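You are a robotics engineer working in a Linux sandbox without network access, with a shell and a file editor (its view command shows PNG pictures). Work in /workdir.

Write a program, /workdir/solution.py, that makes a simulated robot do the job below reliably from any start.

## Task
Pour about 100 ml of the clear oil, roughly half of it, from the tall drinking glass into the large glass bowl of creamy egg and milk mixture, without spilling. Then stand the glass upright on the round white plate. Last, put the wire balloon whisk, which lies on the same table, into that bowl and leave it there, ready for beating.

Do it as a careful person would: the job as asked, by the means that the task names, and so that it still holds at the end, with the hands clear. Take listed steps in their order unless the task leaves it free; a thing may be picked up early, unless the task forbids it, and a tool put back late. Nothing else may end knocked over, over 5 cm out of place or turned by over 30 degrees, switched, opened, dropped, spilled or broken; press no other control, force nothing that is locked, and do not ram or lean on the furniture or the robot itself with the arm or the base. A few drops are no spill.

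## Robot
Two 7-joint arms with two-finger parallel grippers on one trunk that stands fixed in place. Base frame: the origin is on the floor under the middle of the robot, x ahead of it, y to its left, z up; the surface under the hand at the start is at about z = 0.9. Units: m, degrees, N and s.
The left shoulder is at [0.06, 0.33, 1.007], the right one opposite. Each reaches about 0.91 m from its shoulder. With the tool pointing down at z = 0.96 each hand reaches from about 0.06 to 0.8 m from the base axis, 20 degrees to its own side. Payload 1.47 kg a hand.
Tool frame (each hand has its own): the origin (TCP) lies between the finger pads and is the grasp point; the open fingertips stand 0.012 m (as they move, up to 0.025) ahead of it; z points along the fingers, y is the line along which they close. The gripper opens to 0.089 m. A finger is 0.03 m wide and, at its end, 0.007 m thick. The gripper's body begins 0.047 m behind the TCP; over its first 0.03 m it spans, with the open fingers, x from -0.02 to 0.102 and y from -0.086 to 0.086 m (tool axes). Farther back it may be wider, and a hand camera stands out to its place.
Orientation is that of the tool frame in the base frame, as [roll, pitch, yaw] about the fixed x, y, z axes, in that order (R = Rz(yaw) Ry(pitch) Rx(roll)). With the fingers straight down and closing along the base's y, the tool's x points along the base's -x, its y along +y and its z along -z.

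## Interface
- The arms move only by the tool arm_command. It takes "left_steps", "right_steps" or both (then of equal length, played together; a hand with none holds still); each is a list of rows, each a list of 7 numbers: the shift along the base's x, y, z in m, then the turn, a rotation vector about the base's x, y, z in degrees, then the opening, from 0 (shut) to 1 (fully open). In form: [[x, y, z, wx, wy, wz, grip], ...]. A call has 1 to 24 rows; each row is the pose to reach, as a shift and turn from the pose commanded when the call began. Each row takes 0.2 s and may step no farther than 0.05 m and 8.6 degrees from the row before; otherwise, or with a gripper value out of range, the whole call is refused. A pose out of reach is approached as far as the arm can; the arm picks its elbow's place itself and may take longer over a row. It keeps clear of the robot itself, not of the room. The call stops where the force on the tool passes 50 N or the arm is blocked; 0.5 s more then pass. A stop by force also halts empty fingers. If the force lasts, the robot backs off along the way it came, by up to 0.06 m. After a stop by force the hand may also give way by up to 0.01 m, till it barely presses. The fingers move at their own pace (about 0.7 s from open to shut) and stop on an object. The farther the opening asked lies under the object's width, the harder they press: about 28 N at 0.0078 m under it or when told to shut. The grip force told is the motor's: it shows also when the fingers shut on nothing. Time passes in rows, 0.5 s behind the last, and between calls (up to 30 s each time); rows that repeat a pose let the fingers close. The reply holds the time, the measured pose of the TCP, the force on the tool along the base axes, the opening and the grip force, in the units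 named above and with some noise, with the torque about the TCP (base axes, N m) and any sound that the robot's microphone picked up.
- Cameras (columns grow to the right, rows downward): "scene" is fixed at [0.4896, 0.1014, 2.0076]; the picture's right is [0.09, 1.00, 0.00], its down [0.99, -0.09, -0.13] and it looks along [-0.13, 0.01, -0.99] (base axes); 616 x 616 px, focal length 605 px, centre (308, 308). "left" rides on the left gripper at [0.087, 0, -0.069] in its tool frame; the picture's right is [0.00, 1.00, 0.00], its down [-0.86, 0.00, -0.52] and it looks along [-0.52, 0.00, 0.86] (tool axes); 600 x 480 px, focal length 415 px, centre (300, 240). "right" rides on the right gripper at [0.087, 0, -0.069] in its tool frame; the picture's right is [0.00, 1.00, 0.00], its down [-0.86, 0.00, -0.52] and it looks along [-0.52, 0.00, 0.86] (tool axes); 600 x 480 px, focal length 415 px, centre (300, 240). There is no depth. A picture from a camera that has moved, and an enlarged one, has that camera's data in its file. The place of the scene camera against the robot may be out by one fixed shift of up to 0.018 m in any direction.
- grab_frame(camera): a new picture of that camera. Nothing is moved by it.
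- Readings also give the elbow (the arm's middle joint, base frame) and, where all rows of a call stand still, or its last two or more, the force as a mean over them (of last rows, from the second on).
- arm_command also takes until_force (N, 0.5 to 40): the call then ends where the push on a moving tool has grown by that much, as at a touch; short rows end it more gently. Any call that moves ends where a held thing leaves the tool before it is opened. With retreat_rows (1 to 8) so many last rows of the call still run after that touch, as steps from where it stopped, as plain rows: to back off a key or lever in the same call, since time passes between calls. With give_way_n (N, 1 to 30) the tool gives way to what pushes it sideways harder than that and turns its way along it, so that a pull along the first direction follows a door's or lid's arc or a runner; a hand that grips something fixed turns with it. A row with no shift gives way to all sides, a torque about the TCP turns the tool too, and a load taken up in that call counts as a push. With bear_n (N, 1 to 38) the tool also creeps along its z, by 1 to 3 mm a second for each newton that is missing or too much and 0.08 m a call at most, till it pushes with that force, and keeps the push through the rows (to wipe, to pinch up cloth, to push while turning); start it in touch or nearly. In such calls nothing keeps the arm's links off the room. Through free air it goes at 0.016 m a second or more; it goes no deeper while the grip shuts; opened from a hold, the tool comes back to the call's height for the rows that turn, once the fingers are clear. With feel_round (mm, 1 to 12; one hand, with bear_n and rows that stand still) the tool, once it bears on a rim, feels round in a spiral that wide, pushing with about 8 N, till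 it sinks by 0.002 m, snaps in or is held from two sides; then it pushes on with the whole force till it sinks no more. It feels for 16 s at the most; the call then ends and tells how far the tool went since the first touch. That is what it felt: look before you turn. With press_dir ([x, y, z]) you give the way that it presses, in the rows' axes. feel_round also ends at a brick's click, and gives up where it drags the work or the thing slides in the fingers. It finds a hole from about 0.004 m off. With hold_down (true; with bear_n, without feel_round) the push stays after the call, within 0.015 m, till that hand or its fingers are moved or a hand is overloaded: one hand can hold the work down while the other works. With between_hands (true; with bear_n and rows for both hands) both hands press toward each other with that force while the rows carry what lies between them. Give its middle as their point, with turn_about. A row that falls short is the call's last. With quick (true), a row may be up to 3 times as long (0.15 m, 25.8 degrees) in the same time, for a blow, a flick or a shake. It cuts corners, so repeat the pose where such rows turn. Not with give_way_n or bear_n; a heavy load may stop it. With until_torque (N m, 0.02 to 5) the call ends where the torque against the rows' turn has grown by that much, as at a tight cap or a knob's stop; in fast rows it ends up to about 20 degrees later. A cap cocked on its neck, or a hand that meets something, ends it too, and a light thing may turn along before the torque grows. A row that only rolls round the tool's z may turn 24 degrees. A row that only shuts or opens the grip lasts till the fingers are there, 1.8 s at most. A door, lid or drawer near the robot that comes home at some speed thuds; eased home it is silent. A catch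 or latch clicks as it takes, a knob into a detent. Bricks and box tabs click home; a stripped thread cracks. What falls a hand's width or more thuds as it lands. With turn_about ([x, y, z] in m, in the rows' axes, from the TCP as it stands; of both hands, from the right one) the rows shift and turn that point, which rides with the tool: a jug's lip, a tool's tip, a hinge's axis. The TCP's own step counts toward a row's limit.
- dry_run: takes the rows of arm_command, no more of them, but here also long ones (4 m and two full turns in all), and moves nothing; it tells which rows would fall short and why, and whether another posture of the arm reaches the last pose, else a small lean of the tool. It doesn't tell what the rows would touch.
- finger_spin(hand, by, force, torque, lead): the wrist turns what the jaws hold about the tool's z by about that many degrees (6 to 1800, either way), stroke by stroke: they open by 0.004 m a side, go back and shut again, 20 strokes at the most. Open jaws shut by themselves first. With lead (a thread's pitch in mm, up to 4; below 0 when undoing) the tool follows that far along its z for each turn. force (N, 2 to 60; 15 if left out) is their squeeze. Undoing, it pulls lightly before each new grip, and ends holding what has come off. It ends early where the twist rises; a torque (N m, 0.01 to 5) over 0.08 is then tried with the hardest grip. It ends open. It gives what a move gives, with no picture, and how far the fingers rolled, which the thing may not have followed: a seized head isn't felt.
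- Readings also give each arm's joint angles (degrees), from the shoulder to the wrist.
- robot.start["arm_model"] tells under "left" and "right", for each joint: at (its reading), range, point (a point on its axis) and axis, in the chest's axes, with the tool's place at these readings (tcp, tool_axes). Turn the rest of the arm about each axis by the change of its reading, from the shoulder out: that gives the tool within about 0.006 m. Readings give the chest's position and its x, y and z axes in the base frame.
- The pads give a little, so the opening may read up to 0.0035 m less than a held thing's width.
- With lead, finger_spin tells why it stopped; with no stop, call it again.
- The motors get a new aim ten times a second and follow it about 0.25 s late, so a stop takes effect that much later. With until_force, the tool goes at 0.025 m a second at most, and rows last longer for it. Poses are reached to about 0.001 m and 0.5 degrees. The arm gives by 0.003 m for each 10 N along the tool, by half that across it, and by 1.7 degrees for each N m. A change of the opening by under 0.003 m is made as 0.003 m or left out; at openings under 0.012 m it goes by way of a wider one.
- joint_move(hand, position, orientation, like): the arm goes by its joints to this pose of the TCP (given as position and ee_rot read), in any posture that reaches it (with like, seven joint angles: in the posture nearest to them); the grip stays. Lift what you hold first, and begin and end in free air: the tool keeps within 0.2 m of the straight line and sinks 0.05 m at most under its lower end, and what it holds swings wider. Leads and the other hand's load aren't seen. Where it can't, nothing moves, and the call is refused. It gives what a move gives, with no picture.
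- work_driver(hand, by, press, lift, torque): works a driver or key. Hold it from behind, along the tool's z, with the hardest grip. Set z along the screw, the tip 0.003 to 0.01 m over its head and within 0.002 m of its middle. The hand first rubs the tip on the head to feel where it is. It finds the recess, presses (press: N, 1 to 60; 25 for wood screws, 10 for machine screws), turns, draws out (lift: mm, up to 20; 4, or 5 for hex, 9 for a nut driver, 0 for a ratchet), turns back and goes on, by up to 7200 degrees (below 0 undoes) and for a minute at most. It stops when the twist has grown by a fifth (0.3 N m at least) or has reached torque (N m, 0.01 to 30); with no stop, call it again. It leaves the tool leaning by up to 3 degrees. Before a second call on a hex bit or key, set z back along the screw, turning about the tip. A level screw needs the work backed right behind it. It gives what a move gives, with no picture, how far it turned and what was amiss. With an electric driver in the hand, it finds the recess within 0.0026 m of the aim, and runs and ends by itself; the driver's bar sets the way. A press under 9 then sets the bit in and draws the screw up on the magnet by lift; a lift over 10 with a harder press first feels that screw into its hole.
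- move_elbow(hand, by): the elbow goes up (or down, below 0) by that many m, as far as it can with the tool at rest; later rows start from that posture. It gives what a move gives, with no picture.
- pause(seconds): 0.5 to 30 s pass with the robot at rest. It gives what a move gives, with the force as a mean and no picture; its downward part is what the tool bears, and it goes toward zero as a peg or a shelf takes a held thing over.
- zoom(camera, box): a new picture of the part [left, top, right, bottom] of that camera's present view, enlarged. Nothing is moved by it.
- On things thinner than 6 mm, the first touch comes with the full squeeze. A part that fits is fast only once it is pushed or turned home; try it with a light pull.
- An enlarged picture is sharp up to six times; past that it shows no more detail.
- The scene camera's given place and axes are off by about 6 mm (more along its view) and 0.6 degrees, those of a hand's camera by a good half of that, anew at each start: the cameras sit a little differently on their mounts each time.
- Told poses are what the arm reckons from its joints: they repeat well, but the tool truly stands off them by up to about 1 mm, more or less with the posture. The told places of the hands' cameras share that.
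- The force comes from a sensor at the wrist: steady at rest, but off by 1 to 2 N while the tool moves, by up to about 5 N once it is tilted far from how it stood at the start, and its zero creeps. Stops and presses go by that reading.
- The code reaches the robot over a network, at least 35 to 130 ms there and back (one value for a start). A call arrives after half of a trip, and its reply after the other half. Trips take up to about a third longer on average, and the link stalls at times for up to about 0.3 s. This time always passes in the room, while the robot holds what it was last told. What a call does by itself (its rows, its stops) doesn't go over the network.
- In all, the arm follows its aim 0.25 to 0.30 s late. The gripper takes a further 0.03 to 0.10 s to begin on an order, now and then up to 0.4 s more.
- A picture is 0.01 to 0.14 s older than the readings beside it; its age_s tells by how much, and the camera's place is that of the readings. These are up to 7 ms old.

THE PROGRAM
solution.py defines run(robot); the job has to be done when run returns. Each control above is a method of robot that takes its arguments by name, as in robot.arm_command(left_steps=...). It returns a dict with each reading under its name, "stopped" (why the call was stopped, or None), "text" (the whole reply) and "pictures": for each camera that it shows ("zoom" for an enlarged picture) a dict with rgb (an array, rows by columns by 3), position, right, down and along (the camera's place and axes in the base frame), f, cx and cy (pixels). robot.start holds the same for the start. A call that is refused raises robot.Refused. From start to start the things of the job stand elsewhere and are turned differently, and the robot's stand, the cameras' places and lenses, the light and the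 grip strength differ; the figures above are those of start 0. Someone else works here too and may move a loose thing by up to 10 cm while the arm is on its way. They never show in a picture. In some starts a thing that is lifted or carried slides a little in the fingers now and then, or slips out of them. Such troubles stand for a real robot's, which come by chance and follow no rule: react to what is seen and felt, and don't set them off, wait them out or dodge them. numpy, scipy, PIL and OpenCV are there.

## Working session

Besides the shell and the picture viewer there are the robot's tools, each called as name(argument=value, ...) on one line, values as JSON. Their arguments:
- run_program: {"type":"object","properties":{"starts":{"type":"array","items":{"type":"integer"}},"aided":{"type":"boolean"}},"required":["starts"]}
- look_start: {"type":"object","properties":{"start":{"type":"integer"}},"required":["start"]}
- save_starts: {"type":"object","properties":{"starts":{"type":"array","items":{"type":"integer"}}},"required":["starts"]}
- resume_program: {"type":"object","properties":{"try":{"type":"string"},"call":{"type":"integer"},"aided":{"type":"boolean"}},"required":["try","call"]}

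Start 0 reads:
time: 0.0
left_position: [0.2704, 0.1722, 1.3315]
left_ee_rot: [-179.9, 0.1, -180.0]
left_ft_force: [0.0, 0.0, 0.0]
left_moment: [0.0, 0.0, 0.0]
left_opening: 0.0887
left_grasp_force: 0.1
left_joint angles: [53.7, -16.7, -10.2, 67.3, -3.8, 128.9, -138.5]
left_elbow: [0.047, 0.3631, 1.303]
right_position: [0.3165, -0.0522, 1.2658]
right_ee_rot: [-179.9, 0.1, 180.0]
right_ft_force: [0.0, 0.0, 0.0]
right_moment: [0.0, 0.0, 0.0]
right_opening: 0.0887
right_grasp_force: 0.0
right_joint angles: [41.2, -6.4, 5.4, 72.6, 0.5, 113.7, -133.2]
right_elbow: [0.071, -0.3141, 1.3041]
chest position: [-0.0, -0.0, 1.0071]
chest axes: [[1.0, -0.0002, 0.0], [0.0002, 1.0, 0.0], [0.0, 0.0, 1.0]]
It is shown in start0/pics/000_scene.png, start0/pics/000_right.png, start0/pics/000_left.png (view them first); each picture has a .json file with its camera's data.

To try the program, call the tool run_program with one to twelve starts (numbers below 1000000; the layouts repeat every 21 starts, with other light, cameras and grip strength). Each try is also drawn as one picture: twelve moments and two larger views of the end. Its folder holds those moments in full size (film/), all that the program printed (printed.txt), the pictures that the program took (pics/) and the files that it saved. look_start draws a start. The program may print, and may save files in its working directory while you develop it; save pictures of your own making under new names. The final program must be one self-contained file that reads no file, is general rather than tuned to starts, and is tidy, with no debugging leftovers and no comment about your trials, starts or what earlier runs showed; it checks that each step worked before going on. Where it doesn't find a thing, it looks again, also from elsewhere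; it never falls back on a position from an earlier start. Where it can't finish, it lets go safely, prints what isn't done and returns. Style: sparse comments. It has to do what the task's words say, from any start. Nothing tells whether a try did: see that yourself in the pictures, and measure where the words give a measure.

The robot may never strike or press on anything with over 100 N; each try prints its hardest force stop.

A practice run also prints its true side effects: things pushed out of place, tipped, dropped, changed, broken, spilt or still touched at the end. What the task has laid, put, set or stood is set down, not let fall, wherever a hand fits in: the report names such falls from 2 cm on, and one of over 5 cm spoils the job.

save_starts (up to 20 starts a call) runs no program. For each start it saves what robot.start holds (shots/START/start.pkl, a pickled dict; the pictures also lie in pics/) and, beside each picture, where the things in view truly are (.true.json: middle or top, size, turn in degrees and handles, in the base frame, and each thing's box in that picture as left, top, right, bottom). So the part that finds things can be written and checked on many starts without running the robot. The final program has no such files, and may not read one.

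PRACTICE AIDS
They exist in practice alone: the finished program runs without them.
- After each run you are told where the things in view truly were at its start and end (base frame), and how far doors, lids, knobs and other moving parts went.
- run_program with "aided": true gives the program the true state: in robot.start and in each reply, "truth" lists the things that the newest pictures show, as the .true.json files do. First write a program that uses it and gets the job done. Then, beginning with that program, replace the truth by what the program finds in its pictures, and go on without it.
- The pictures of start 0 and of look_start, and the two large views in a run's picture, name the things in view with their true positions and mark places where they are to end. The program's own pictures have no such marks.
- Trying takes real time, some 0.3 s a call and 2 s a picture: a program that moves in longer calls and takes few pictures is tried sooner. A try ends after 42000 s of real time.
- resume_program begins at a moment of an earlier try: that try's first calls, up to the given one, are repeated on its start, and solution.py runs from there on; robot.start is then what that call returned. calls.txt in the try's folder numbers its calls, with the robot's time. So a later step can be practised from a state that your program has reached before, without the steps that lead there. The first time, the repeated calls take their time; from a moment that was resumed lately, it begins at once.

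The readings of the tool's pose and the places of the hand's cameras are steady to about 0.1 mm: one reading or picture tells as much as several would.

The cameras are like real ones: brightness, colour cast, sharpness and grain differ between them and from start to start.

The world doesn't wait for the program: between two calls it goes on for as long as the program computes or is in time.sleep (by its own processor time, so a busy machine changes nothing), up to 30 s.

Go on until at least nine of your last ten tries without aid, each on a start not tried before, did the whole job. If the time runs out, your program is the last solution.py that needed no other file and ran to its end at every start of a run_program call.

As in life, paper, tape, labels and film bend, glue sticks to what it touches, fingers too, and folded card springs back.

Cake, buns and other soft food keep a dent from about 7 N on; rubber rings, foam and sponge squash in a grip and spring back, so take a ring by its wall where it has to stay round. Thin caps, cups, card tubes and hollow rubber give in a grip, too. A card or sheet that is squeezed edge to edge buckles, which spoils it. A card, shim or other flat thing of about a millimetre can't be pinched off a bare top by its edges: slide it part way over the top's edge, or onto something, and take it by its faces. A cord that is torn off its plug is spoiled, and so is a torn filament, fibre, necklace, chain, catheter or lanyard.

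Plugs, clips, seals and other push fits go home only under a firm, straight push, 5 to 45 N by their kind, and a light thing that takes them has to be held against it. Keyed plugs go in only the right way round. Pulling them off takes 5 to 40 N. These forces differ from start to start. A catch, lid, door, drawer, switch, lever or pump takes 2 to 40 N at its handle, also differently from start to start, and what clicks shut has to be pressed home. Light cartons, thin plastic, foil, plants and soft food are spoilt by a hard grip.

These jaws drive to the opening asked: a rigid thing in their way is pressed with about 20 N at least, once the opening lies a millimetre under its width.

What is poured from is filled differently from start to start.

```bash
cd /workdir; ls -laR . | head -50; cat start0/pics/*.json; nproc; free -g; python3 -c "import sys,numpy,scipy,cv2,PIL;print(sys.version,numpy.__version__,scipy.__version__,cv2.__version__,PIL.__version__)"; pip list 2>/dev/null
```

```text
.:
total 16
drwxr-xr-x  4 agent agent 4096 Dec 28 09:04 .
drwxr-xr-x 22 root  root  4096 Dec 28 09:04 ..
drwxr-xr-x  2 agent agent 4096 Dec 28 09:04 pics
drwxr-xr-x  3 agent agent 4096 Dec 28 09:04 start0

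./pics:
total 8
drwxr-xr-x 2 agent agent 4096 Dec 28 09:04 .
drwxr-xr-x 4 agent agent 4096 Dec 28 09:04 ..

./start0:
total 12
drwxr-xr-x 3 agent agent 4096 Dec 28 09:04 .
drwxr-xr-x 4 agent agent 4096 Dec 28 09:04 ..
drwxr-xr-x 2 agent agent 4096 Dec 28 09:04 pics

./start0/pics:
total 1356
drwxr-xr-x 2 agent agent   4096 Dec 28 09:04 .
drwxr-xr-x 3 agent agent   4096 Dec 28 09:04 ..
-rw-r--r-- 1 agent agent    192 Jan  1  1970 000_left.json
-rw-r--r-- 1 agent agent 419149 Jan  1  1970 000_left.png
-rw-r--r-- 1 agent agent    198 Jan  1  1970 000_right.json
-rw-r--r-- 1 agent agent 374291 Jan  1  1970 000_right.png
-rw-r--r-- 1 agent agent    197 Jan  1  1970 000_scene.json
-rw-r--r-- 1 agent agent 566975 Jan  1  1970 000_scene.png
{"position": [0.1837, 0.1728, 1.4009], "right": [0.0008, 1.0, -0.0], "down": [0.856, -0.0007, 0.5169], "along": [0.5169, -0.0005, -0.856], "f": 414.8, "cx": 300.0, "cy": 240.0, "age_s": 0.025}{"position": [0.2303, -0.0529, 1.3348], "right": [0.0012, 1.0, -0.0003], "down": [0.8564, -0.0008, 0.5164], "along": [0.5164, -0.0008, -0.8564], "f": 414.8, "cx": 300.0, "cy": 240.0, "age_s": 0.054}{"position": [0.4896, 0.1014, 2.0076], "right": [0.0882, 0.9961, 0.0], "down": [0.9879, -0.0874, -0.1279], "along": [-0.1274, 0.0113, -0.9918], "f": 604.9, "cx": 308.0, "cy": 308.0, "age_s": 0.027}2
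               total        used        free      shared  buff/cache   available
Mem:               3           0           3           0           0           3
Swap:              0           0           0
3.13.15 (main, Aug  5 2026, 12:25:43) [GCC 15.3.0] 2.3.5 1.16.1 4.12.0 12.3.0
```

View /workdir/start0/pics/000_scene.png

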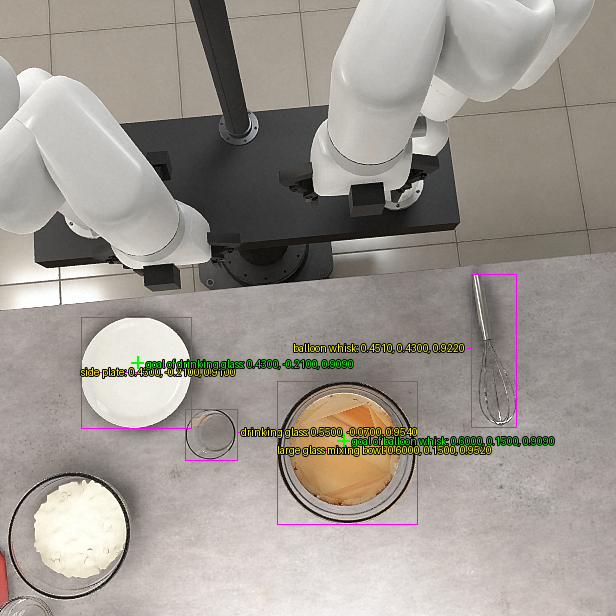

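View /workdir/start0/pics/000_right.png

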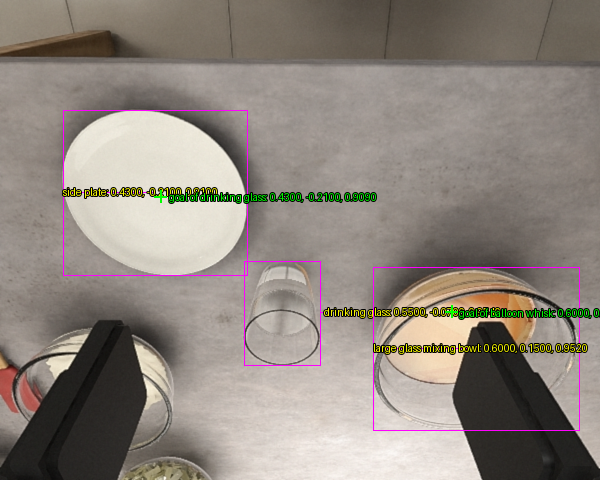

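View /workdir/start0/pics/000_left.png

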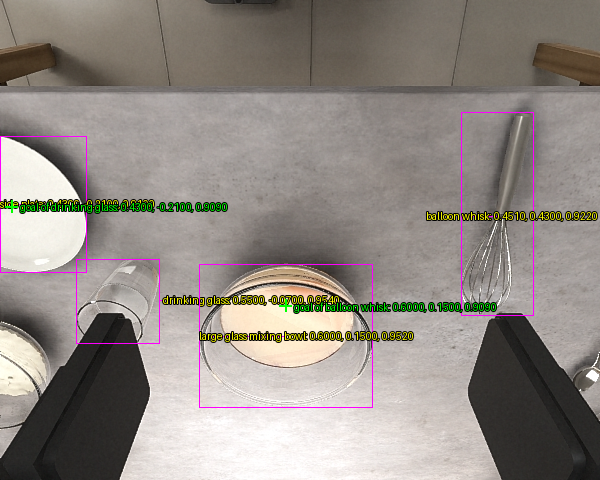

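save_starts(starts=[0,1,2,3,4,5,6,7,8,9,10,11,12,13,14,15,16,17,18,19])

```text
shots/0: start.pkl, pics/000_scene.true.json, pics/000_right.true.json, pics/000_left.true.json
shots/1: start.pkl, pics/000_scene.true.json, pics/000_right.true.json, pics/000_left.true.json
shots/2: start.pkl, pics/000_scene.true.json, pics/000_right.true.json, pics/000_left.true.json
shots/3: start.pkl, pics/000_scene.true.json, pics/000_right.true.json, pics/000_left.true.json
shots/4: start.pkl, pics/000_scene.true.json, pics/000_right.true.json, pics/000_left.true.json
shots/5: start.pkl, pics/000_scene.true.json, pics/000_right.true.json, pics/000_left.true.json
shots/6: start.pkl, pics/000_scene.true.json, pics/000_right.true.json, pics/000_left.true.json
shots/7: start.pkl, pics/000_scene.true.json, pics/000_right.true.json, pics/000_left.true.json
shots/8: start.pkl, pics/000_scene.true.json, pics/000_right.true.json, pics/000_left.true.json
shots/9: start.pkl, pics/000_scene.true.json, pics/000_right.true.json, pics/000_left.true.json
shots/10: start.pkl, pics/000_scene.true.json, pics/000_right.true.json, pics/000_left.true.json
shots/11: start.pkl, pics/000_scene.true.json, pics/000_right.true.json, pics/000_left.true.json
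shots/12: start.pkl, pics/000_scene.true.json, pics/000_right.true.json, pics/000_left.true.json
shots/13: start.pkl, pics/000_scene.true.json, pics/000_right.true.json, pics/000_left.true.json
shots/14: start.pkl, pics/000_scene.true.json, pics/000_right.true.json, pics/000_left.true.json
shots/15: start.pkl, pics/000_scene.true.json, pics/000_right.true.json, pics/000_left.true.json
shots/16: start.pkl, pics/000_scene.true.json, pics/000_right.true.json, pics/000_left.true.json
shots/17: start.pkl, pics/000_scene.true.json, pics/000_right.true.json, pics/000_left.true.json
shots/18: start.pkl, pics/000_scene.true.json, pics/000_right.true.json, pics/000_left.true.json
shots/19: start.pkl, pics/000_scene.true.json, pics/000_right.true.json, pics/000_left.true.json
```

```bash
cd /workdir; ls -R shots/0; cat shots/0/pics/000_scene.true.json; echo; python3 -c "
import pickle
s=pickle.load(open('shots/0/start.pkl','rb'))
for k,v in s.items():
    if k=='pictures':
        for c,p in v.items(): print(c,{a:(b.shape if a=='rgb' else b) for a,b in p.items()})
    else: print(k,':',v)
"
```

```text
shots/0:
pics
start.pkl

shots/0/pics:
000_left.json
000_left.png
000_left.true.json
000_right.json
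000_right.png
000_right.true.json
000_scene.json
000_scene.png
000_scene.true.json
{"time_s": 0.0, "things": [{"name": "drinking glass", "centre": [0.55, -0.07, 0.954], "size": [0.082, 0.082, 0.108], "yaw": -90.0, "tilt": 0, "foot_top_z": [0.9, 1.008], "box": [185, 409, 237, 460]}, {"name": "large glass mixing bowl", "centre": [0.6, 0.15, 0.952], "size": [0.228, 0.228, 0.103], "yaw": -90.0, "tilt": 0, "foot_top_z": [0.9, 1.003], "box": [277, 381, 417, 524]}, {"name": "side plate", "centre": [0.43, -0.21, 0.91], "size": [0.2, 0.197, 0.02], "yaw": -90.0, "tilt": 0, "foot_top_z": [0.9, 0.92], "box": [81, 317, 191, 428]}, {"name": "balloon whisk", "centre": [0.451, 0.43, 0.922], "size": [0.281, 0.066, 0.063], "yaw": 0.0, "tilt": 5, "foot_top_z": [0.878, 0.967], "box": [471, 274, 516, 427]}]}
stopped : None
text : time: 0.0
left_position: [0.2704, 0.1722, 1.3315]
left_ee_rot: [-179.9, 0.1, -180.0]
left_ft_force: [0.0, 0.0, 0.0]
left_moment: [0.0, 0.0, 0.0]
left_opening: 0.0887
left_grasp_force: 0.1
left_joint angles: [53.7, -16.7, -10.2, 67.3, -3.8, 128.9, -138.5]
left_elbow: [0.047, 0.3631, 1.303]
right_position: [0.3165, -0.0522, 1.2658]
right_ee_rot: [-179.9, 0.1, 180.0]
right_ft_force: [0.0, 0.0, 0.0]
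right_moment: [0.0, 0.0, 0.0]
right_opening: 0.0887
right_grasp_force: 0.0
right_joint angles: [41.2, -6.4, 5.4, 72.6, 0.5, 113.7, -133.2]
right_elbow: [0.071, -0.3141, 1.3041]
chest position: [-0.0, -0.0, 1.0071]
chest axes: [[1.0, -0.0002, 0.0], [0.0002, 1.0, 0.0], [0.0, 0.0, 1.0]]
time : 0.0
left_position : [0.2704, 0.1722, 1.3315]
left_ee_rot : [-179.9, 0.1, -180.0]
left_ft_force : [0.0, 0.0, 0.0]
left_moment : [0.0, 0.0, 0.0]
left_opening : 0.0887
left_grasp_force : 0.1
left_joint angles : [53.7, -16.7, -10.2, 67.3, -3.8, 128.9, -138.5]
left_elbow : [0.047, 0.3631, 1.303]
right_position : [0.3165, -0.0522, 1.2658]
right_ee_rot : [-179.9, 0.1, 180.0]
right_ft_force : [0.0, 0.0, 0.0]
right_moment : [0.0, 0.0, 0.0]
right_opening : 0.0887
right_grasp_force : 0.0
right_joint angles : [41.2, -6.4, 5.4, 72.6, 0.5, 113.7, -133.2]
right_elbow : [0.071, -0.3141, 1.3041]
chest position : [-0.0, -0.0, 1.0071]
chest axes : [[1.0, -0.0002, 0.0], [0.0002, 1.0, 0.0], [0.0, 0.0, 1.0]]
scene {'position': array([0.4896, 0.1014, 2.0076]), 'right': array([0.0882, 0.9961, 0.    ]), 'down': array([ 0.9879, -0.0874, -0.1279]), 'along': array([-0.1274,  0.0113, -0.9918]), 'f': 604.9, 'cx': 308.0, 'cy': 308.0, 'age_s': 0.027, 'rgb': (616, 616, 3)}
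right {'position': array([ 0.2303, -0.0529,  1.3348]), 'right': array([ 1.2e-03,  1.0e+00, -3.0e-04]), 'down': array([ 8.564e-01, -8.000e-04,  5.164e-01]), 'along': array([ 5.164e-01, -8.000e-04, -8.564e-01]), 'f': 414.8, 'cx': 300.0, 'cy': 240.0, 'age_s': 0.054, 'rgb': (480, 600, 3)}
left {'position': array([0.1837, 0.1728, 1.4009]), 'right': array([ 8.e-04,  1.e+00, -0.e+00]), 'down': array([ 8.560e-01, -7.000e-04,  5.169e-01]), 'along': array([ 5.169e-01, -5.000e-04, -8.560e-01]), 'f': 414.8, 'cx': 300.0, 'cy': 240.0, 'age_s': 0.025, 'rgb': (480, 600, 3)}
arm_model : {'left': {'at': [53.71, -16.68, -10.24, 67.35, -3.76, 128.9, -138.46], 'range': [[-175.0, 175.0], [-116.0, 118.0], [-175.0, 175.0], [-3.0, 181.0], [-175.0, 175.0], [-95.0, 178.0], [-175.0, 175.0]], 'point': [[0.06, 0.33, 0.0], [0.06, 0.33, 0.0], [0.0102, 0.3978, 0.2807], [0.047, 0.3634, 0.2955], [0.2132, 0.2231, 0.5712], [0.2132, 0.2231, 0.5712], [0.2702, 0.1726, 0.4744]], 'axis': [[0.0, 0.0, -1.0], [0.806, 0.5918, 0.0], [0.1699, -0.2314, -0.9579], [0.6924, 0.7197, -0.051], [-0.5817, 0.515, -0.6296], [0.663, 0.7487, -0.0002], [-0.0015, 0.0016, 1.0]], 'slides': [False, False, False, False, False, False, False], 'tcp': [0.2705, 0.1724, 0.3246], 'tool_axes': [[-1.0, -0.0002, -0.0015], [-0.0002, 1.0, -0.0016], [0.0015, -0.0016, -1.0]]}, 'right': {'at': [41.17, -6.38, 5.37, 72.63, 0.55, 113.75, -133.25], 'range': [[-175.0, 175.0], [-116.0, 118.0], [-175.0, 175.0], [-3.0, 181.0], [-175.0, 175.0], [-95.0, 178.0], [-175.0, 175.0]], 'point': [[0.06, -0.33, 0.0], [0.06, -0.33, 0.0], [0.0355, -0.3514, 0.2912], [0.0714, -0.3135, 0.297], [0.2642, -0.1072, 0.5057], [0.2642, -0.1072, 0.5057], [0.3163, -0.052, 0.4087]], 'axis': [[0.0, 0.0, 1.0], [-0.6583, 0.7528, 0.0], [-0.0837, -0.0731, 0.9938], [-0.7253, 0.6883, -0.0104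], [0.6271, 0.667, 0.4023], [-0.728, 0.6855, -0.0016], [0.0009, -0.0014, -1.0]], 'slides': [False, False, False, False, False, False, False], 'tcp': [0.3165, -0.0522, 0.2589], 'tool_axes': [[-1.0, 0.0006, -0.0009], [0.0006, 1.0, -0.0014], [0.0009, -0.0014, -1.0]]}}
```

save_starts(starts=[20,21,22,23,24,25,26,27,28,29,30,31,32,33,34,35,36,37,38,39])

```text
shots/20: start.pkl, pics/000_scene.true.json, pics/000_right.true.json, pics/000_left.true.json
shots/21: start.pkl, pics/000_scene.true.json, pics/000_right.true.json, pics/000_left.true.json
shots/22: start.pkl, pics/000_scene.true.json, pics/000_right.true.json, pics/000_left.true.json
shots/23: start.pkl, pics/000_scene.true.json, pics/000_right.true.json, pics/000_left.true.json
shots/24: start.pkl, pics/000_scene.true.json, pics/000_right.true.json, pics/000_left.true.json
shots/25: start.pkl, pics/000_scene.true.json, pics/000_right.true.json, pics/000_left.true.json
shots/26: start.pkl, pics/000_scene.true.json, pics/000_right.true.json, pics/000_left.true.json
shots/27: start.pkl, pics/000_scene.true.json, pics/000_right.true.json, pics/000_left.true.json
shots/28: start.pkl, pics/000_scene.true.json, pics/000_right.true.json, pics/000_left.true.json
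shots/29: start.pkl, pics/000_scene.true.json, pics/000_right.true.json, pics/000_left.true.json
shots/30: start.pkl, pics/000_scene.true.json, pics/000_right.true.json, pics/000_left.true.json
shots/31: start.pkl, pics/000_scene.true.json, pics/000_right.true.json, pics/000_left.true.json
shots/32: start.pkl, pics/000_scene.true.json, pics/000_right.true.json, pics/000_left.true.json
shots/33: start.pkl, pics/000_scene.true.json, pics/000_right.true.json, pics/000_left.true.json
shots/34: start.pkl, pics/000_scene.true.json, pics/000_right.true.json, pics/000_left.true.json
shots/35: start.pkl, pics/000_scene.true.json, pics/000_right.true.json, pics/000_left.true.json
shots/36: start.pkl, pics/000_scene.true.json, pics/000_right.true.json, pics/000_left.true.json
shots/37: start.pkl, pics/000_scene.true.json, pics/000_right.true.json, pics/000_left.true.json
shots/38: start.pkl, pics/000_scene.true.json, pics/000_right.true.json, pics/000_left.true.json
shots/39: start.pkl, pics/000_scene.true.json, pics/000_right.true.json, pics/000_left.true.json
```

```bash
cd /workdir; python3 -c "
import pickle,json
from PIL import Image, ImageDraw
for i in range(40):
    s=pickle.load(open(f'shots/{i}/start.pkl','rb'))
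    t=json.load(open(f'shots/{i}/pics/000_scene.true.json'))
    print(i, 'L',s['left_position'],'R',s['right_position'],'cam',s['pictures']['scene']['position'],s['pictures']['scene']['f'], s['chest position'])
    for th in t['things']: print('    ',th['name'],th['centre'],th['size'],th['yaw'],th['tilt'],th['foot_top_z'])
for k in range(4):
    im=Image.new('RGB',(616*3,616*2))
    for j in range(6):
        i=k*6+j
        s=pickle.load(open(f'shots/{i}/start.pkl','rb'))
        a=Image.fromarray(s['pictures']['scene']['rgb']); ImageDraw.Draw(a).text((5,5),str(i),fill=(255,0,0))
        im.paste(a,(616*(j%3),616*(j//3)))
    im.save(f'/tmp/m{k}.png')
"
```

```text
0 L [0.2704, 0.1722, 1.3315] R [0.3165, -0.0522, 1.2658] cam [0.4896 0.1014 2.0076] 604.9 [-0.0, -0.0, 1.0071]
     drinking glass [0.55, -0.07, 0.954] [0.082, 0.082, 0.108] -90.0 0 [0.9, 1.008]
     large glass mixing bowl [0.6, 0.15, 0.952] [0.228, 0.228, 0.103] -90.0 0 [0.9, 1.003]
     side plate [0.43, -0.21, 0.91] [0.2, 0.197, 0.02] -90.0 0 [0.9, 0.92]
     balloon whisk [0.451, 0.43, 0.922] [0.281, 0.066, 0.063] 0.0 5 [0.878, 0.967]
1 L [0.3556, 0.1638, 1.2144] R [0.3699, -0.1304, 1.2144] cam [ 0.7305 -0.125   1.9931] 628.0 [-0.0001, -0.0001, 1.0069]
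     drinking glass [0.65, -0.17, 0.954] [0.082, 0.082, 0.108] -90.0 0 [0.9, 1.008]
     large glass mixing bowl [0.7, 0.05, 0.952] [0.228, 0.228, 0.103] -90.0 0 [0.9, 1.003]
     side plate [0.53, -0.31, 0.91] [0.2, 0.197, 0.02] -90.0 0 [0.9, 0.92]
     balloon whisk [0.551, 0.33, 0.922] [0.281, 0.066, 0.063] 0.0 5 [0.878, 0.967]
2 L [0.3222, 0.2237, 1.2907] R [0.3746, -0.1142, 1.2143] cam [0.6527 0.0368 1.9918] 579.7 [0.0001, -0.0001, 1.0069]
     drinking glass [0.6, -0.07, 0.954] [0.082, 0.082, 0.108] -90.0 0 [0.9, 1.008]
     large glass mixing bowl [0.65, 0.15, 0.952] [0.228, 0.228, 0.103] -90.0 0 [0.9, 1.003]
     side plate [0.48, -0.21, 0.91] [0.2, 0.197, 0.02] -90.0 0 [0.9, 0.92]
     balloon whisk [0.501, 0.43, 0.922] [0.281, 0.066, 0.063] 0.0 5 [0.878, 0.967]
3 L [0.3313, 0.2089, 1.214] R [0.4119, -0.521, 1.2137] cam [ 0.4054 -0.0381  2.1114] 626.5 [0.0001, 0.0, 1.007]
     drinking glass [0.6, -0.02, 0.954] [0.082, 0.082, 0.108] -90.0 0 [0.9, 1.008]
     large glass mixing bowl [0.65, 0.2, 0.952] [0.228, 0.228, 0.103] -90.0 0 [0.9, 1.003]
     side plate [0.48, -0.16, 0.91] [0.2, 0.197, 0.02] -90.0 0 [0.9, 0.92]
     balloon whisk [0.501, 0.48, 0.922] [0.281, 0.066, 0.063] 0.0 5 [0.878, 0.967]
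4 L [0.2861, 0.1435, 1.2401] R [0.3161, -0.0543, 1.2655] cam [0.6221 0.374  1.9579] 585.7 [0.0, -0.0001, 1.0069]
     drinking glass [0.7, -0.07, 0.954] [0.082, 0.082, 0.108] -90.0 0 [0.9, 1.008]
     large glass mixing bowl [0.75, 0.15, 0.952] [0.228, 0.228, 0.103] -90.0 0 [0.9, 1.003]
     side plate [0.58, -0.21, 0.91] [0.2, 0.197, 0.02] -90.0 0 [0.9, 0.92]
     balloon whisk [0.601, 0.43, 0.922] [0.281, 0.066, 0.063] 0.0 5 [0.878, 0.967]
5 L [0.3376, 0.1984, 1.214] R [0.3871, -0.0599, 1.2137] cam [ 0.7183 -0.1245  1.9526] 598.8 [0.0001, 0.0, 1.0069]
     drinking glass [0.6, -0.07, 0.954] [0.082, 0.082, 0.108] -90.0 0 [0.9, 1.008]
     large glass mixing bowl [0.65, 0.15, 0.952] [0.228, 0.228, 0.103] -90.0 0 [0.9, 1.003]
     side plate [0.48, -0.21, 0.91] [0.2, 0.197, 0.02] -90.0 0 [0.9, 0.92]
     balloon whisk [0.501, 0.43, 0.922] [0.281, 0.066, 0.063] 0.0 5 [0.878, 0.967]
6 L [0.3105, 0.2386, 1.2682] R [0.3208, -0.0082, 1.2139] cam [0.5982 0.1151 1.9824] 584.9 [0.0, 0.0, 1.007]
     drinking glass [0.5, -0.02, 0.954] [0.082, 0.082, 0.108] -90.0 0 [0.9, 1.008]
     large glass mixing bowl [0.55, 0.2, 0.952] [0.228, 0.228, 0.103] -90.0 0 [0.9, 1.003]
     side plate [0.38, -0.16, 0.91] [0.2, 0.197, 0.02] -90.0 0 [0.9, 0.92]
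     balloon whisk [0.401, 0.48, 0.922] [0.281, 0.066, 0.063] 0.0 5 [0.878, 0.967]
7 L [0.3548, 0.166, 1.2144] R [0.2897, -0.1372, 1.3136] cam [ 0.8074 -0.1644  1.9794] 634.8 [-0.0001, 0.0001, 1.0069]
     drinking glass [0.7, -0.17, 0.954] [0.082, 0.082, 0.108] -90.0 0 [0.9, 1.008]
     large glass mixing bowl [0.75, 0.05, 0.952] [0.228, 0.228, 0.103] -90.0 0 [0.9, 1.003]
     side plate [0.58, -0.31, 0.91] [0.2, 0.197, 0.02] -90.0 0 [0.9, 0.92]
     balloon whisk [0.601, 0.33, 0.922] [0.281, 0.066, 0.063] 0.0 5 [0.878, 0.967]
8 L [0.2809, 0.2727, 1.2924] R [0.3866, -0.0628, 1.2142] cam [0.4264 0.3244 1.9867] 577.1 [0.0, 0.0002, 1.007]
     drinking glass [0.55, -0.02, 0.954] [0.082, 0.082, 0.108] -90.0 0 [0.9, 1.008]
     large glass mixing bowl [0.6, 0.2, 0.952] [0.228, 0.228, 0.103] -90.0 0 [0.9, 1.003]
     side plate [0.43, -0.16, 0.91] [0.2, 0.197, 0.02] -90.0 0 [0.9, 0.92]
     balloon whisk [0.451, 0.48, 0.922] [0.281, 0.066, 0.063] 0.0 5 [0.878, 0.967]
9 L [0.3266, 0.2159, 1.2525] R [0.3807, -0.0926, 1.2139] cam [0.3793 0.3262 1.9722] 607.1 [-0.0, 0.0001, 1.0068]
     drinking glass [0.55, -0.07, 0.954] [0.082, 0.082, 0.108] -90.0 0 [0.9, 1.008]
     large glass mixing bowl [0.6, 0.15, 0.952] [0.228, 0.228, 0.103] -90.0 0 [0.9, 1.003]
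     side plate [0.43, -0.21, 0.91] [0.2, 0.197, 0.02] -90.0 0 [0.9, 0.92]
     balloon whisk [0.451, 0.43, 0.922] [0.281, 0.066, 0.063] 0.0 5 [0.878, 0.967]
10 L [0.3289, 0.2123, 1.2827] R [0.3117, -0.0765, 1.287] cam [0.6472 0.1282 1.9667] 602.3 [-0.0, -0.0001, 1.0071]
     drinking glass [0.5, -0.07, 0.954] [0.082, 0.082, 0.108] -90.0 0 [0.9, 1.008]
     large glass mixing bowl [0.55, 0.15, 0.952] [0.228, 0.228, 0.103] -90.0 0 [0.9, 1.003]
     side plate [0.38, -0.21, 0.91] [0.2, 0.197, 0.02] -90.0 0 [0.9, 0.92]
     balloon whisk [0.401, 0.43, 0.922] [0.281, 0.066, 0.063] 0.0 5 [0.878, 0.967]
11 L [0.3473, 0.1811, 1.2584] R [0.302, -0.497, 1.2677] cam [ 0.8207 -0.2937  2.0588] 501.8 [-0.0002, 0.0001, 1.007]
     drinking glass [0.7, -0.07, 0.954] [0.082, 0.082, 0.108] -90.0 0 [0.9, 1.008]
     large glass mixing bowl [0.75, 0.15, 0.952] [0.228, 0.228, 0.103] -90.0 0 [0.9, 1.003]
     side plate [0.58, -0.21, 0.91] [0.2, 0.197, 0.02] -90.0 0 [0.9, 0.92]
     balloon whisk [0.601, 0.43, 0.922] [0.281, 0.066, 0.063] 0.0 5 [0.878, 0.967]
12 L [0.2988, 0.1154, 1.2903] R [0.3345, -0.2035, 1.2769] cam [ 0.6296 -0.1159  2.0177] 664.4 [-0.0001, -0.0001, 1.007]
     drinking glass [0.55, -0.22, 0.954] [0.082, 0.082, 0.108] -90.0 0 [0.9, 1.008]
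     large glass mixing bowl [0.6, 0.0, 0.952] [0.228, 0.228, 0.103] -90.0 0 [0.9, 1.003]
     side plate [0.43, -0.36, 0.91] [0.2, 0.197, 0.02] -90.0 0 [0.9, 0.92]
     balloon whisk [0.451, 0.28, 0.922] [0.281, 0.066, 0.063] 0.0 5 [0.878, 0.967]
13 L [0.2664, 0.1774, 1.3294] R [0.3876, -0.0568, 1.2137] cam [0.4797 0.2048 1.9992] 526.5 [0.0001, -0.0001, 1.007]
     drinking glass [0.55, -0.07, 0.954] [0.082, 0.082, 0.108] -90.0 0 [0.9, 1.008]
     large glass mixing bowl [0.6, 0.15, 0.952] [0.228, 0.228, 0.103] -90.0 0 [0.9, 1.003]
     side plate [0.43, -0.21, 0.91] [0.2, 0.197, 0.02] -90.0 0 [0.9, 0.92]
     balloon whisk [0.451, 0.43, 0.922] [0.281, 0.066, 0.063] 0.0 5 [0.878, 0.967]
14 L [0.2935, 0.1304, 1.292] R [0.3576, -0.1588, 1.2519] cam [ 0.6347 -0.3126  1.9598] 636.8 [-0.0, 0.0001, 1.0068]
     drinking glass [0.6, -0.17, 0.954] [0.082, 0.082, 0.108] -90.0 0 [0.9, 1.008]
     large glass mixing bowl [0.65, 0.05, 0.952] [0.228, 0.228, 0.103] -90.0 0 [0.9, 1.003]
     side plate [0.48, -0.31, 0.91] [0.2, 0.197, 0.02] -90.0 0 [0.9, 0.92]
     balloon whisk [0.501, 0.33, 0.922] [0.281, 0.066, 0.063] 0.0 5 [0.878, 0.967]
15 L [0.275, 0.1646, 1.2852] R [0.3103, -0.0791, 1.2625] cam [0.6182 0.1983 1.9904] 606.6 [-0.0001, 0.0002, 1.0069]
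     drinking glass [0.6, -0.07, 0.954] [0.082, 0.082, 0.108] -90.0 0 [0.9, 1.008]
     large glass mixing bowl [0.65, 0.15, 0.952] [0.228, 0.228, 0.103] -90.0 0 [0.9, 1.003]
     side plate [0.48, -0.21, 0.91] [0.2, 0.197, 0.02] -90.0 0 [0.9, 0.92]
     balloon whisk [0.501, 0.43, 0.922] [0.281, 0.066, 0.063] 0.0 5 [0.878, 0.967]
16 L [0.2587, 0.1891, 1.3172] R [0.3822, -0.0854, 1.2138] cam [ 0.5657 -0.2348  1.9417] 611.9 [-0.0001, 0.0, 1.0071]
     drinking glass [0.55, -0.07, 0.954] [0.082, 0.082, 0.108] -90.0 0 [0.9, 1.008]
     large glass mixing bowl [0.6, 0.15, 0.952] [0.228, 0.228, 0.103] -90.0 0 [0.9, 1.003]
     side plate [0.43, -0.21, 0.91] [0.2, 0.197, 0.02] -90.0 0 [0.9, 0.92]
     balloon whisk [0.451, 0.43, 0.922] [0.281, 0.066, 0.063] 0.0 5 [0.878, 0.967]
17 L [0.3415, 0.1911, 1.2143] R [0.3105, -0.0786, 1.2693] cam [ 0.6021 -0.2177  1.9503] 613.2 [-0.0, -0.0, 1.0071]
     drinking glass [0.6, -0.07, 0.954] [0.082, 0.082, 0.108] -90.0 0 [0.9, 1.008]
     large glass mixing bowl [0.65, 0.15, 0.952] [0.228, 0.228, 0.103] -90.0 0 [0.9, 1.003]
     side plate [0.48, -0.21, 0.91] [0.2, 0.197, 0.02] -90.0 0 [0.9, 0.92]
     balloon whisk [0.501, 0.43, 0.922] [0.281, 0.066, 0.063] 0.0 5 [0.878, 0.967]
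18 L [0.2509, 0.1994, 1.3098] R [0.3161, -0.0536, 1.2469] cam [ 0.5746 -0.0429  1.9898] 570.3 [-0.0001, 0.0, 1.0069]
     drinking glass [0.55, -0.07, 0.954] [0.082, 0.082, 0.108] -90.0 0 [0.9, 1.008]
     large glass mixing bowl [0.6, 0.15, 0.952] [0.228, 0.228, 0.103] -90.0 0 [0.9, 1.003]
     side plate [0.43, -0.21, 0.91] [0.2, 0.197, 0.02] -90.0 0 [0.9, 0.92]
     balloon whisk [0.451, 0.43, 0.922] [0.281, 0.066, 0.063] 0.0 5 [0.878, 0.967]
19 L [0.2821, 0.1517, 1.291] R [0.3765, -0.1076, 1.2138] cam [0.8123 0.023  1.9426] 600.4 [0.0002, 0.0001, 1.007]
     drinking glass [0.6, -0.07, 0.954] [0.082, 0.082, 0.108] -90.0 0 [0.9, 1.008]
     large glass mixing bowl [0.65, 0.15, 0.952] [0.228, 0.228, 0.103] -90.0 0 [0.9, 1.003]
     side plate [0.48, -0.21, 0.91] [0.2, 0.197, 0.02] -90.0 0 [0.9, 0.92]
     balloon whisk [0.501, 0.43, 0.922] [0.281, 0.066, 0.063] 0.0 5 [0.878, 0.967]
20 L [0.297, 0.2557, 1.2659] R [0.3182, -0.0341, 1.2721] cam [ 0.6729 -0.0622  1.9545] 532.1 [-0.0001, -0.0002, 1.007]
     drinking glass [0.55, -0.02, 0.954] [0.082, 0.082, 0.108] -90.0 0 [0.9, 1.008]
     large glass mixing bowl [0.6, 0.2, 0.952] [0.228, 0.228, 0.103] -90.0 0 [0.9, 1.003]
     side plate [0.43, -0.16, 0.91] [0.2, 0.197, 0.02] -90.0 0 [0.9, 0.92]
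     balloon whisk [0.451, 0.48, 0.922] [0.281, 0.066, 0.063] 0.0 5 [0.878, 0.967]
21 L [0.3153, 0.2322, 1.2135] R [0.3079, -0.0888, 1.2874] cam [0.5125 0.0078 2.0034] 651.7 [-0.0001, 0.0001, 1.0069]
     drinking glass [0.55, -0.07, 0.954] [0.082, 0.082, 0.108] -90.0 0 [0.9, 1.008]
     large glass mixing bowl [0.6, 0.15, 0.952] [0.228, 0.228, 0.103] -90.0 0 [0.9, 1.003]
     side plate [0.43, -0.21, 0.91] [0.2, 0.197, 0.02] -90.0 0 [0.9, 0.92]
     balloon whisk [0.451, 0.43, 0.922] [0.281, 0.066, 0.063] 0.0 5 [0.878, 0.967]
22 L [0.3051, 0.0993, 1.2713] R [0.3678, -0.1347, 1.2139] cam [ 0.7054 -0.1236  1.9988] 624.6 [-0.0, -0.0, 1.007]
     drinking glass [0.65, -0.17, 0.954] [0.082, 0.082, 0.108] -90.0 0 [0.9, 1.008]
     large glass mixing bowl [0.7, 0.05, 0.952] [0.228, 0.228, 0.103] -90.0 0 [0.9, 1.003]
     side plate [0.53, -0.31, 0.91] [0.2, 0.197, 0.02] -90.0 0 [0.9, 0.92]
     balloon whisk [0.551, 0.33, 0.922] [0.281, 0.066, 0.063] 0.0 5 [0.878, 0.967]
23 L [0.2774, 0.1607, 1.3013] R [0.4583, -0.0621, 1.2141] cam [ 0.6809 -0.1797  1.9474] 611.3 [-0.0, 0.0, 1.007]
     drinking glass [0.6, -0.07, 0.954] [0.082, 0.082, 0.108] -90.0 0 [0.9, 1.008]
     large glass mixing bowl [0.65, 0.15, 0.952] [0.228, 0.228, 0.103] -90.0 0 [0.9, 1.003]
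     side plate [0.48, -0.21, 0.91] [0.2, 0.197, 0.02] -90.0 0 [0.9, 0.92]
     balloon whisk [0.501, 0.43, 0.922] [0.281, 0.066, 0.063] 0.0 5 [0.878, 0.967]
24 L [0.257, 0.1911, 1.3167] R [0.4116, -0.521, 1.2139] cam [0.5496 0.3836 2.0332] 613.7 [0.0, -0.0, 1.0069]
     drinking glass [0.6, -0.02, 0.954] [0.082, 0.082, 0.108] -90.0 0 [0.9, 1.008]
     large glass mixing bowl [0.65, 0.2, 0.952] [0.228, 0.228, 0.103] -90.0 0 [0.9, 1.003]
     side plate [0.48, -0.16, 0.91] [0.2, 0.197, 0.02] -90.0 0 [0.9, 0.92]
     balloon whisk [0.501, 0.48, 0.922] [0.281, 0.066, 0.063] 0.0 5 [0.878, 0.967]
25 L [0.2582, 0.1898, 1.2958] R [0.3871, -0.0612, 1.2136] cam [0.7433 0.2437 1.9791] 603.1 [0.0, 0.0001, 1.0069]
     drinking glass [0.7, -0.07, 0.954] [0.082, 0.082, 0.108] -90.0 0 [0.9, 1.008]
     large glass mixing bowl [0.75, 0.15, 0.952] [0.228, 0.228, 0.103] -90.0 0 [0.9, 1.003]
     side plate [0.58, -0.21, 0.91] [0.2, 0.197, 0.02] -90.0 0 [0.9, 0.92]
     balloon whisk [0.601, 0.43, 0.922] [0.281, 0.066, 0.063] 0.0 5 [0.878, 0.967]
26 L [0.3242, 0.2202, 1.2523] R [0.3772, -0.1044, 1.2141] cam [0.6448 0.0961 1.994 ] 604.5 [0.0001, 0.0002, 1.0069]
     drinking glass [0.6, -0.07, 0.954] [0.082, 0.082, 0.108] -90.0 0 [0.9, 1.008]
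     large glass mixing bowl [0.65, 0.15, 0.952] [0.228, 0.228, 0.103] -90.0 0 [0.9, 1.003]
     side plate [0.48, -0.21, 0.91] [0.2, 0.197, 0.02] -90.0 0 [0.9, 0.92]
     balloon whisk [0.501, 0.43, 0.922] [0.281, 0.066, 0.063] 0.0 5 [0.878, 0.967]
27 L [0.2748, 0.2799, 1.2638] R [0.3173, -0.0492, 1.2556] cam [0.682  0.0169 1.9495] 517.2 [0.0, -0.0002, 1.0071]
     drinking glass [0.5, -0.02, 0.954] [0.082, 0.082, 0.108] -90.0 0 [0.9, 1.008]
     large glass mixing bowl [0.55, 0.2, 0.952] [0.228, 0.228, 0.103] -90.0 0 [0.9, 1.003]
     side plate [0.38, -0.16, 0.91] [0.2, 0.197, 0.02] -90.0 0 [0.9, 0.92]
     balloon whisk [0.401, 0.48, 0.922] [0.281, 0.066, 0.063] 0.0 5 [0.878, 0.967]
28 L [0.3052, 0.0972, 1.2778] R [0.2748, -0.5305, 1.2672] cam [ 0.9009 -0.0556  2.0516] 536.9 [0.0002, -0.0, 1.007]
     drinking glass [0.7, -0.17, 0.954] [0.082, 0.082, 0.108] -90.0 0 [0.9, 1.008]
     large glass mixing bowl [0.75, 0.05, 0.952] [0.228, 0.228, 0.103] -90.0 0 [0.9, 1.003]
     side plate [0.58, -0.31, 0.91] [0.2, 0.197, 0.02] -90.0 0 [0.9, 0.92]
     balloon whisk [0.601, 0.33, 0.922] [0.281, 0.066, 0.063] 0.0 5 [0.878, 0.967]
29 L [0.3184, 0.2276, 1.243] R [0.4167, -0.5127, 1.214] cam [ 0.4809 -0.2447  2.079 ] 646.5 [0.0, 0.0, 1.0071]
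     drinking glass [0.55, -0.02, 0.954] [0.082, 0.082, 0.108] -90.0 0 [0.9, 1.008]
     large glass mixing bowl [0.6, 0.2, 0.952] [0.228, 0.228, 0.103] -90.0 0 [0.9, 1.003]
     side plate [0.43, -0.16, 0.91] [0.2, 0.197, 0.02] -90.0 0 [0.9, 0.92]
     balloon whisk [0.451, 0.48, 0.922] [0.281, 0.066, 0.063] 0.0 5 [0.878, 0.967]
     pastry brush [0.69, -0.515, 0.906] [0.206, 0.036, 0.011] -4.0 0 [0.9, 0.911]
     wooden spoon [0.68, -0.59, 0.908] [0.299, 0.048, 0.016] 1.0 0 [0.9, 0.916]
     rubber spatula [0.68, -0.44, 0.906] [0.266, 0.054, 0.013] 3.0 0 [0.9, 0.913]
30 L [0.2746, 0.1659, 1.288] R [0.3775, -0.1046, 1.2139] cam [0.4252 0.3693 1.9598] 605.3 [0.0, 0.0001, 1.0071]
     drinking glass [0.55, -0.07, 0.954] [0.082, 0.082, 0.108] -90.0 0 [0.9, 1.008]
     large glass mixing bowl [0.6, 0.15, 0.952] [0.228, 0.228, 0.103] -90.0 0 [0.9, 1.003]
     side plate [0.43, -0.21, 0.91] [0.2, 0.197, 0.02] -90.0 0 [0.9, 0.92]
     balloon whisk [0.451, 0.43, 0.922] [0.281, 0.066, 0.063] 0.0 5 [0.878, 0.967]
31 L [0.3078, 0.242, 1.214] R [0.3842, -0.0763, 1.214] cam [0.4949 0.2883 1.9763] 608.3 [-0.0, 0.0, 1.0071]
     drinking glass [0.5, -0.07, 0.954] [0.082, 0.082, 0.108] -90.0 0 [0.9, 1.008]
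     large glass mixing bowl [0.55, 0.15, 0.952] [0.228, 0.228, 0.103] -90.0 0 [0.9, 1.003]
     side plate [0.38, -0.21, 0.91] [0.2, 0.197, 0.02] -90.0 0 [0.9, 0.92]
     balloon whisk [0.401, 0.43, 0.922] [0.281, 0.066, 0.063] 0.0 5 [0.878, 0.967]
     glass flour bowl [0.64, -0.315, 0.945] [0.198, 0.198, 0.09] -70.0 0 [0.9, 0.99]
32 L [0.3484, 0.1796, 1.2135] R [0.3072, -0.0913, 1.2873] cam [0.6687 0.3454 1.9632] 590.3 [-0.0001, 0.0001, 1.007]
     drinking glass [0.7, -0.07, 0.954] [0.082, 0.082, 0.108] -90.0 0 [0.9, 1.008]
     large glass mixing bowl [0.75, 0.15, 0.952] [0.228, 0.228, 0.103] -90.0 0 [0.9, 1.003]
     side plate [0.58, -0.21, 0.91] [0.2, 0.197, 0.02] -90.0 0 [0.9, 0.92]
     balloon whisk [0.601, 0.43, 0.922] [0.281, 0.066, 0.063] 0.0 5 [0.878, 0.967]
33 L [0.3695, 0.1283, 1.2142] R [0.3594, -0.1561, 1.254] cam [ 0.5227 -0.2823  2.0118] 562.3 [-0.0, -0.0001, 1.007]
     drinking glass [0.55, -0.22, 0.954] [0.082, 0.082, 0.108] -90.0 0 [0.9, 1.008]
     large glass mixing bowl [0.6, 0.0, 0.952] [0.228, 0.228, 0.103] -90.0 0 [0.9, 1.003]
     side plate [0.43, -0.36, 0.91] [0.2, 0.197, 0.02] -90.0 0 [0.9, 0.92]
     balloon whisk [0.451, 0.28, 0.922] [0.281, 0.066, 0.063] 0.0 5 [0.878, 0.967]
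34 L [0.2626, 0.1827, 1.3164] R [0.3791, -0.1011, 1.2143] cam [0.4432 0.4318 1.9348] 603.5 [0.0001, -0.0, 1.0071]
     drinking glass [0.55, -0.07, 0.954] [0.082, 0.082, 0.108] -90.0 0 [0.9, 1.008]
     large glass mixing bowl [0.6, 0.15, 0.952] [0.228, 0.228, 0.103] -90.0 0 [0.9, 1.003]
     side plate [0.43, -0.21, 0.91] [0.2, 0.197, 0.02] -90.0 0 [0.9, 0.92]
     balloon whisk [0.451, 0.43, 0.922] [0.281, 0.066, 0.063] 0.0 5 [0.878, 0.967]
35 L [0.365, 0.1421, 1.214] R [0.3658, -0.1385, 1.2349] cam [ 0.5822 -0.2862  1.9766] 617.4 [-0.0001, -0.0001, 1.007]
     drinking glass [0.6, -0.17, 0.954] [0.082, 0.082, 0.108] -90.0 0 [0.9, 1.008]
     large glass mixing bowl [0.65, 0.05, 0.952] [0.228, 0.228, 0.103] -90.0 0 [0.9, 1.003]
     side plate [0.48, -0.31, 0.91] [0.2, 0.197, 0.02] -90.0 0 [0.9, 0.92]
     balloon whisk [0.501, 0.33, 0.922] [0.281, 0.066, 0.063] 0.0 5 [0.878, 0.967]
36 L [0.3113, 0.2388, 1.2141] R [0.3078, -0.09, 1.2628] cam [0.5965 0.0322 2.0011] 555.8 [0.0001, 0.0002, 1.0071]
     drinking glass [0.6, -0.07, 0.954] [0.082, 0.082, 0.108] -90.0 0 [0.9, 1.008]
     large glass mixing bowl [0.65, 0.15, 0.952] [0.228, 0.228, 0.103] -90.0 0 [0.9, 1.003]
     side plate [0.48, -0.21, 0.91] [0.2, 0.197, 0.02] -90.0 0 [0.9, 0.92]
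     balloon whisk [0.501, 0.43, 0.922] [0.281, 0.066, 0.063] 0.0 5 [0.878, 0.967]
37 L [0.2612, 0.1852, 1.3075] R [0.3981, -0.5442, 1.2137] cam [ 0.5848 -0.0876  2.0885] 664.9 [-0.0, 0.0001, 1.007]
     drinking glass [0.55, -0.07, 0.954] [0.082, 0.082, 0.108] -90.0 0 [0.9, 1.008]
     large glass mixing bowl [0.6, 0.15, 0.952] [0.228, 0.228, 0.103] -90.0 0 [0.9, 1.003]
     side plate [0.43, -0.21, 0.91] [0.2, 0.197, 0.02] -90.0 0 [0.9, 0.92]
     balloon whisk [0.451, 0.43, 0.922] [0.281, 0.066, 0.063] 0.0 5 [0.878, 0.967]
     pastry brush [0.69, -0.565, 0.906] [0.206, 0.036, 0.011] -4.0 0 [0.9, 0.911]
     wooden spoon [0.68, -0.64, 0.908] [0.299, 0.048, 0.016] 1.0 0 [0.9, 0.916]
     rubber spatula [0.68, -0.49, 0.906] [0.266, 0.054, 0.013] 3.0 0 [0.9, 0.913]
38 L [0.2788, 0.1581, 1.3186] R [0.3792, -0.097, 1.2141] cam [ 0.7276 -0.1545  1.942 ] 613.9 [0.0, 0.0001, 1.0071]
     drinking glass [0.6, -0.07, 0.954] [0.082, 0.082, 0.108] -90.0 0 [0.9, 1.008]
     large glass mixing bowl [0.65, 0.15, 0.952] [0.228, 0.228, 0.103] -90.0 0 [0.9, 1.003]
     side plate [0.48, -0.21, 0.91] [0.2, 0.197, 0.02] -90.0 0 [0.9, 0.92]
     balloon whisk [0.501, 0.43, 0.922] [0.281, 0.066, 0.063] 0.0 5 [0.878, 0.967]
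39 L [0.3277, 0.2141, 1.2604] R [0.3175, -0.0397, 1.2743] cam [0.6366 0.1877 1.978 ] 615.6 [-0.0, -0.0, 1.0071]
     drinking glass [0.55, -0.07, 0.954] [0.082, 0.082, 0.108] -90.0 0 [0.9, 1.008]
     large glass mixing bowl [0.6, 0.15, 0.952] [0.228, 0.228, 0.103] -90.0 0 [0.9, 1.003]
     side plate [0.43, -0.21, 0.91] [0.2, 0.197, 0.02] -90.0 0 [0.9, 0.92]
     balloon whisk [0.451, 0.43, 0.922] [0.281, 0.066, 0.063] 0.0 5 [0.878, 0.967]
```

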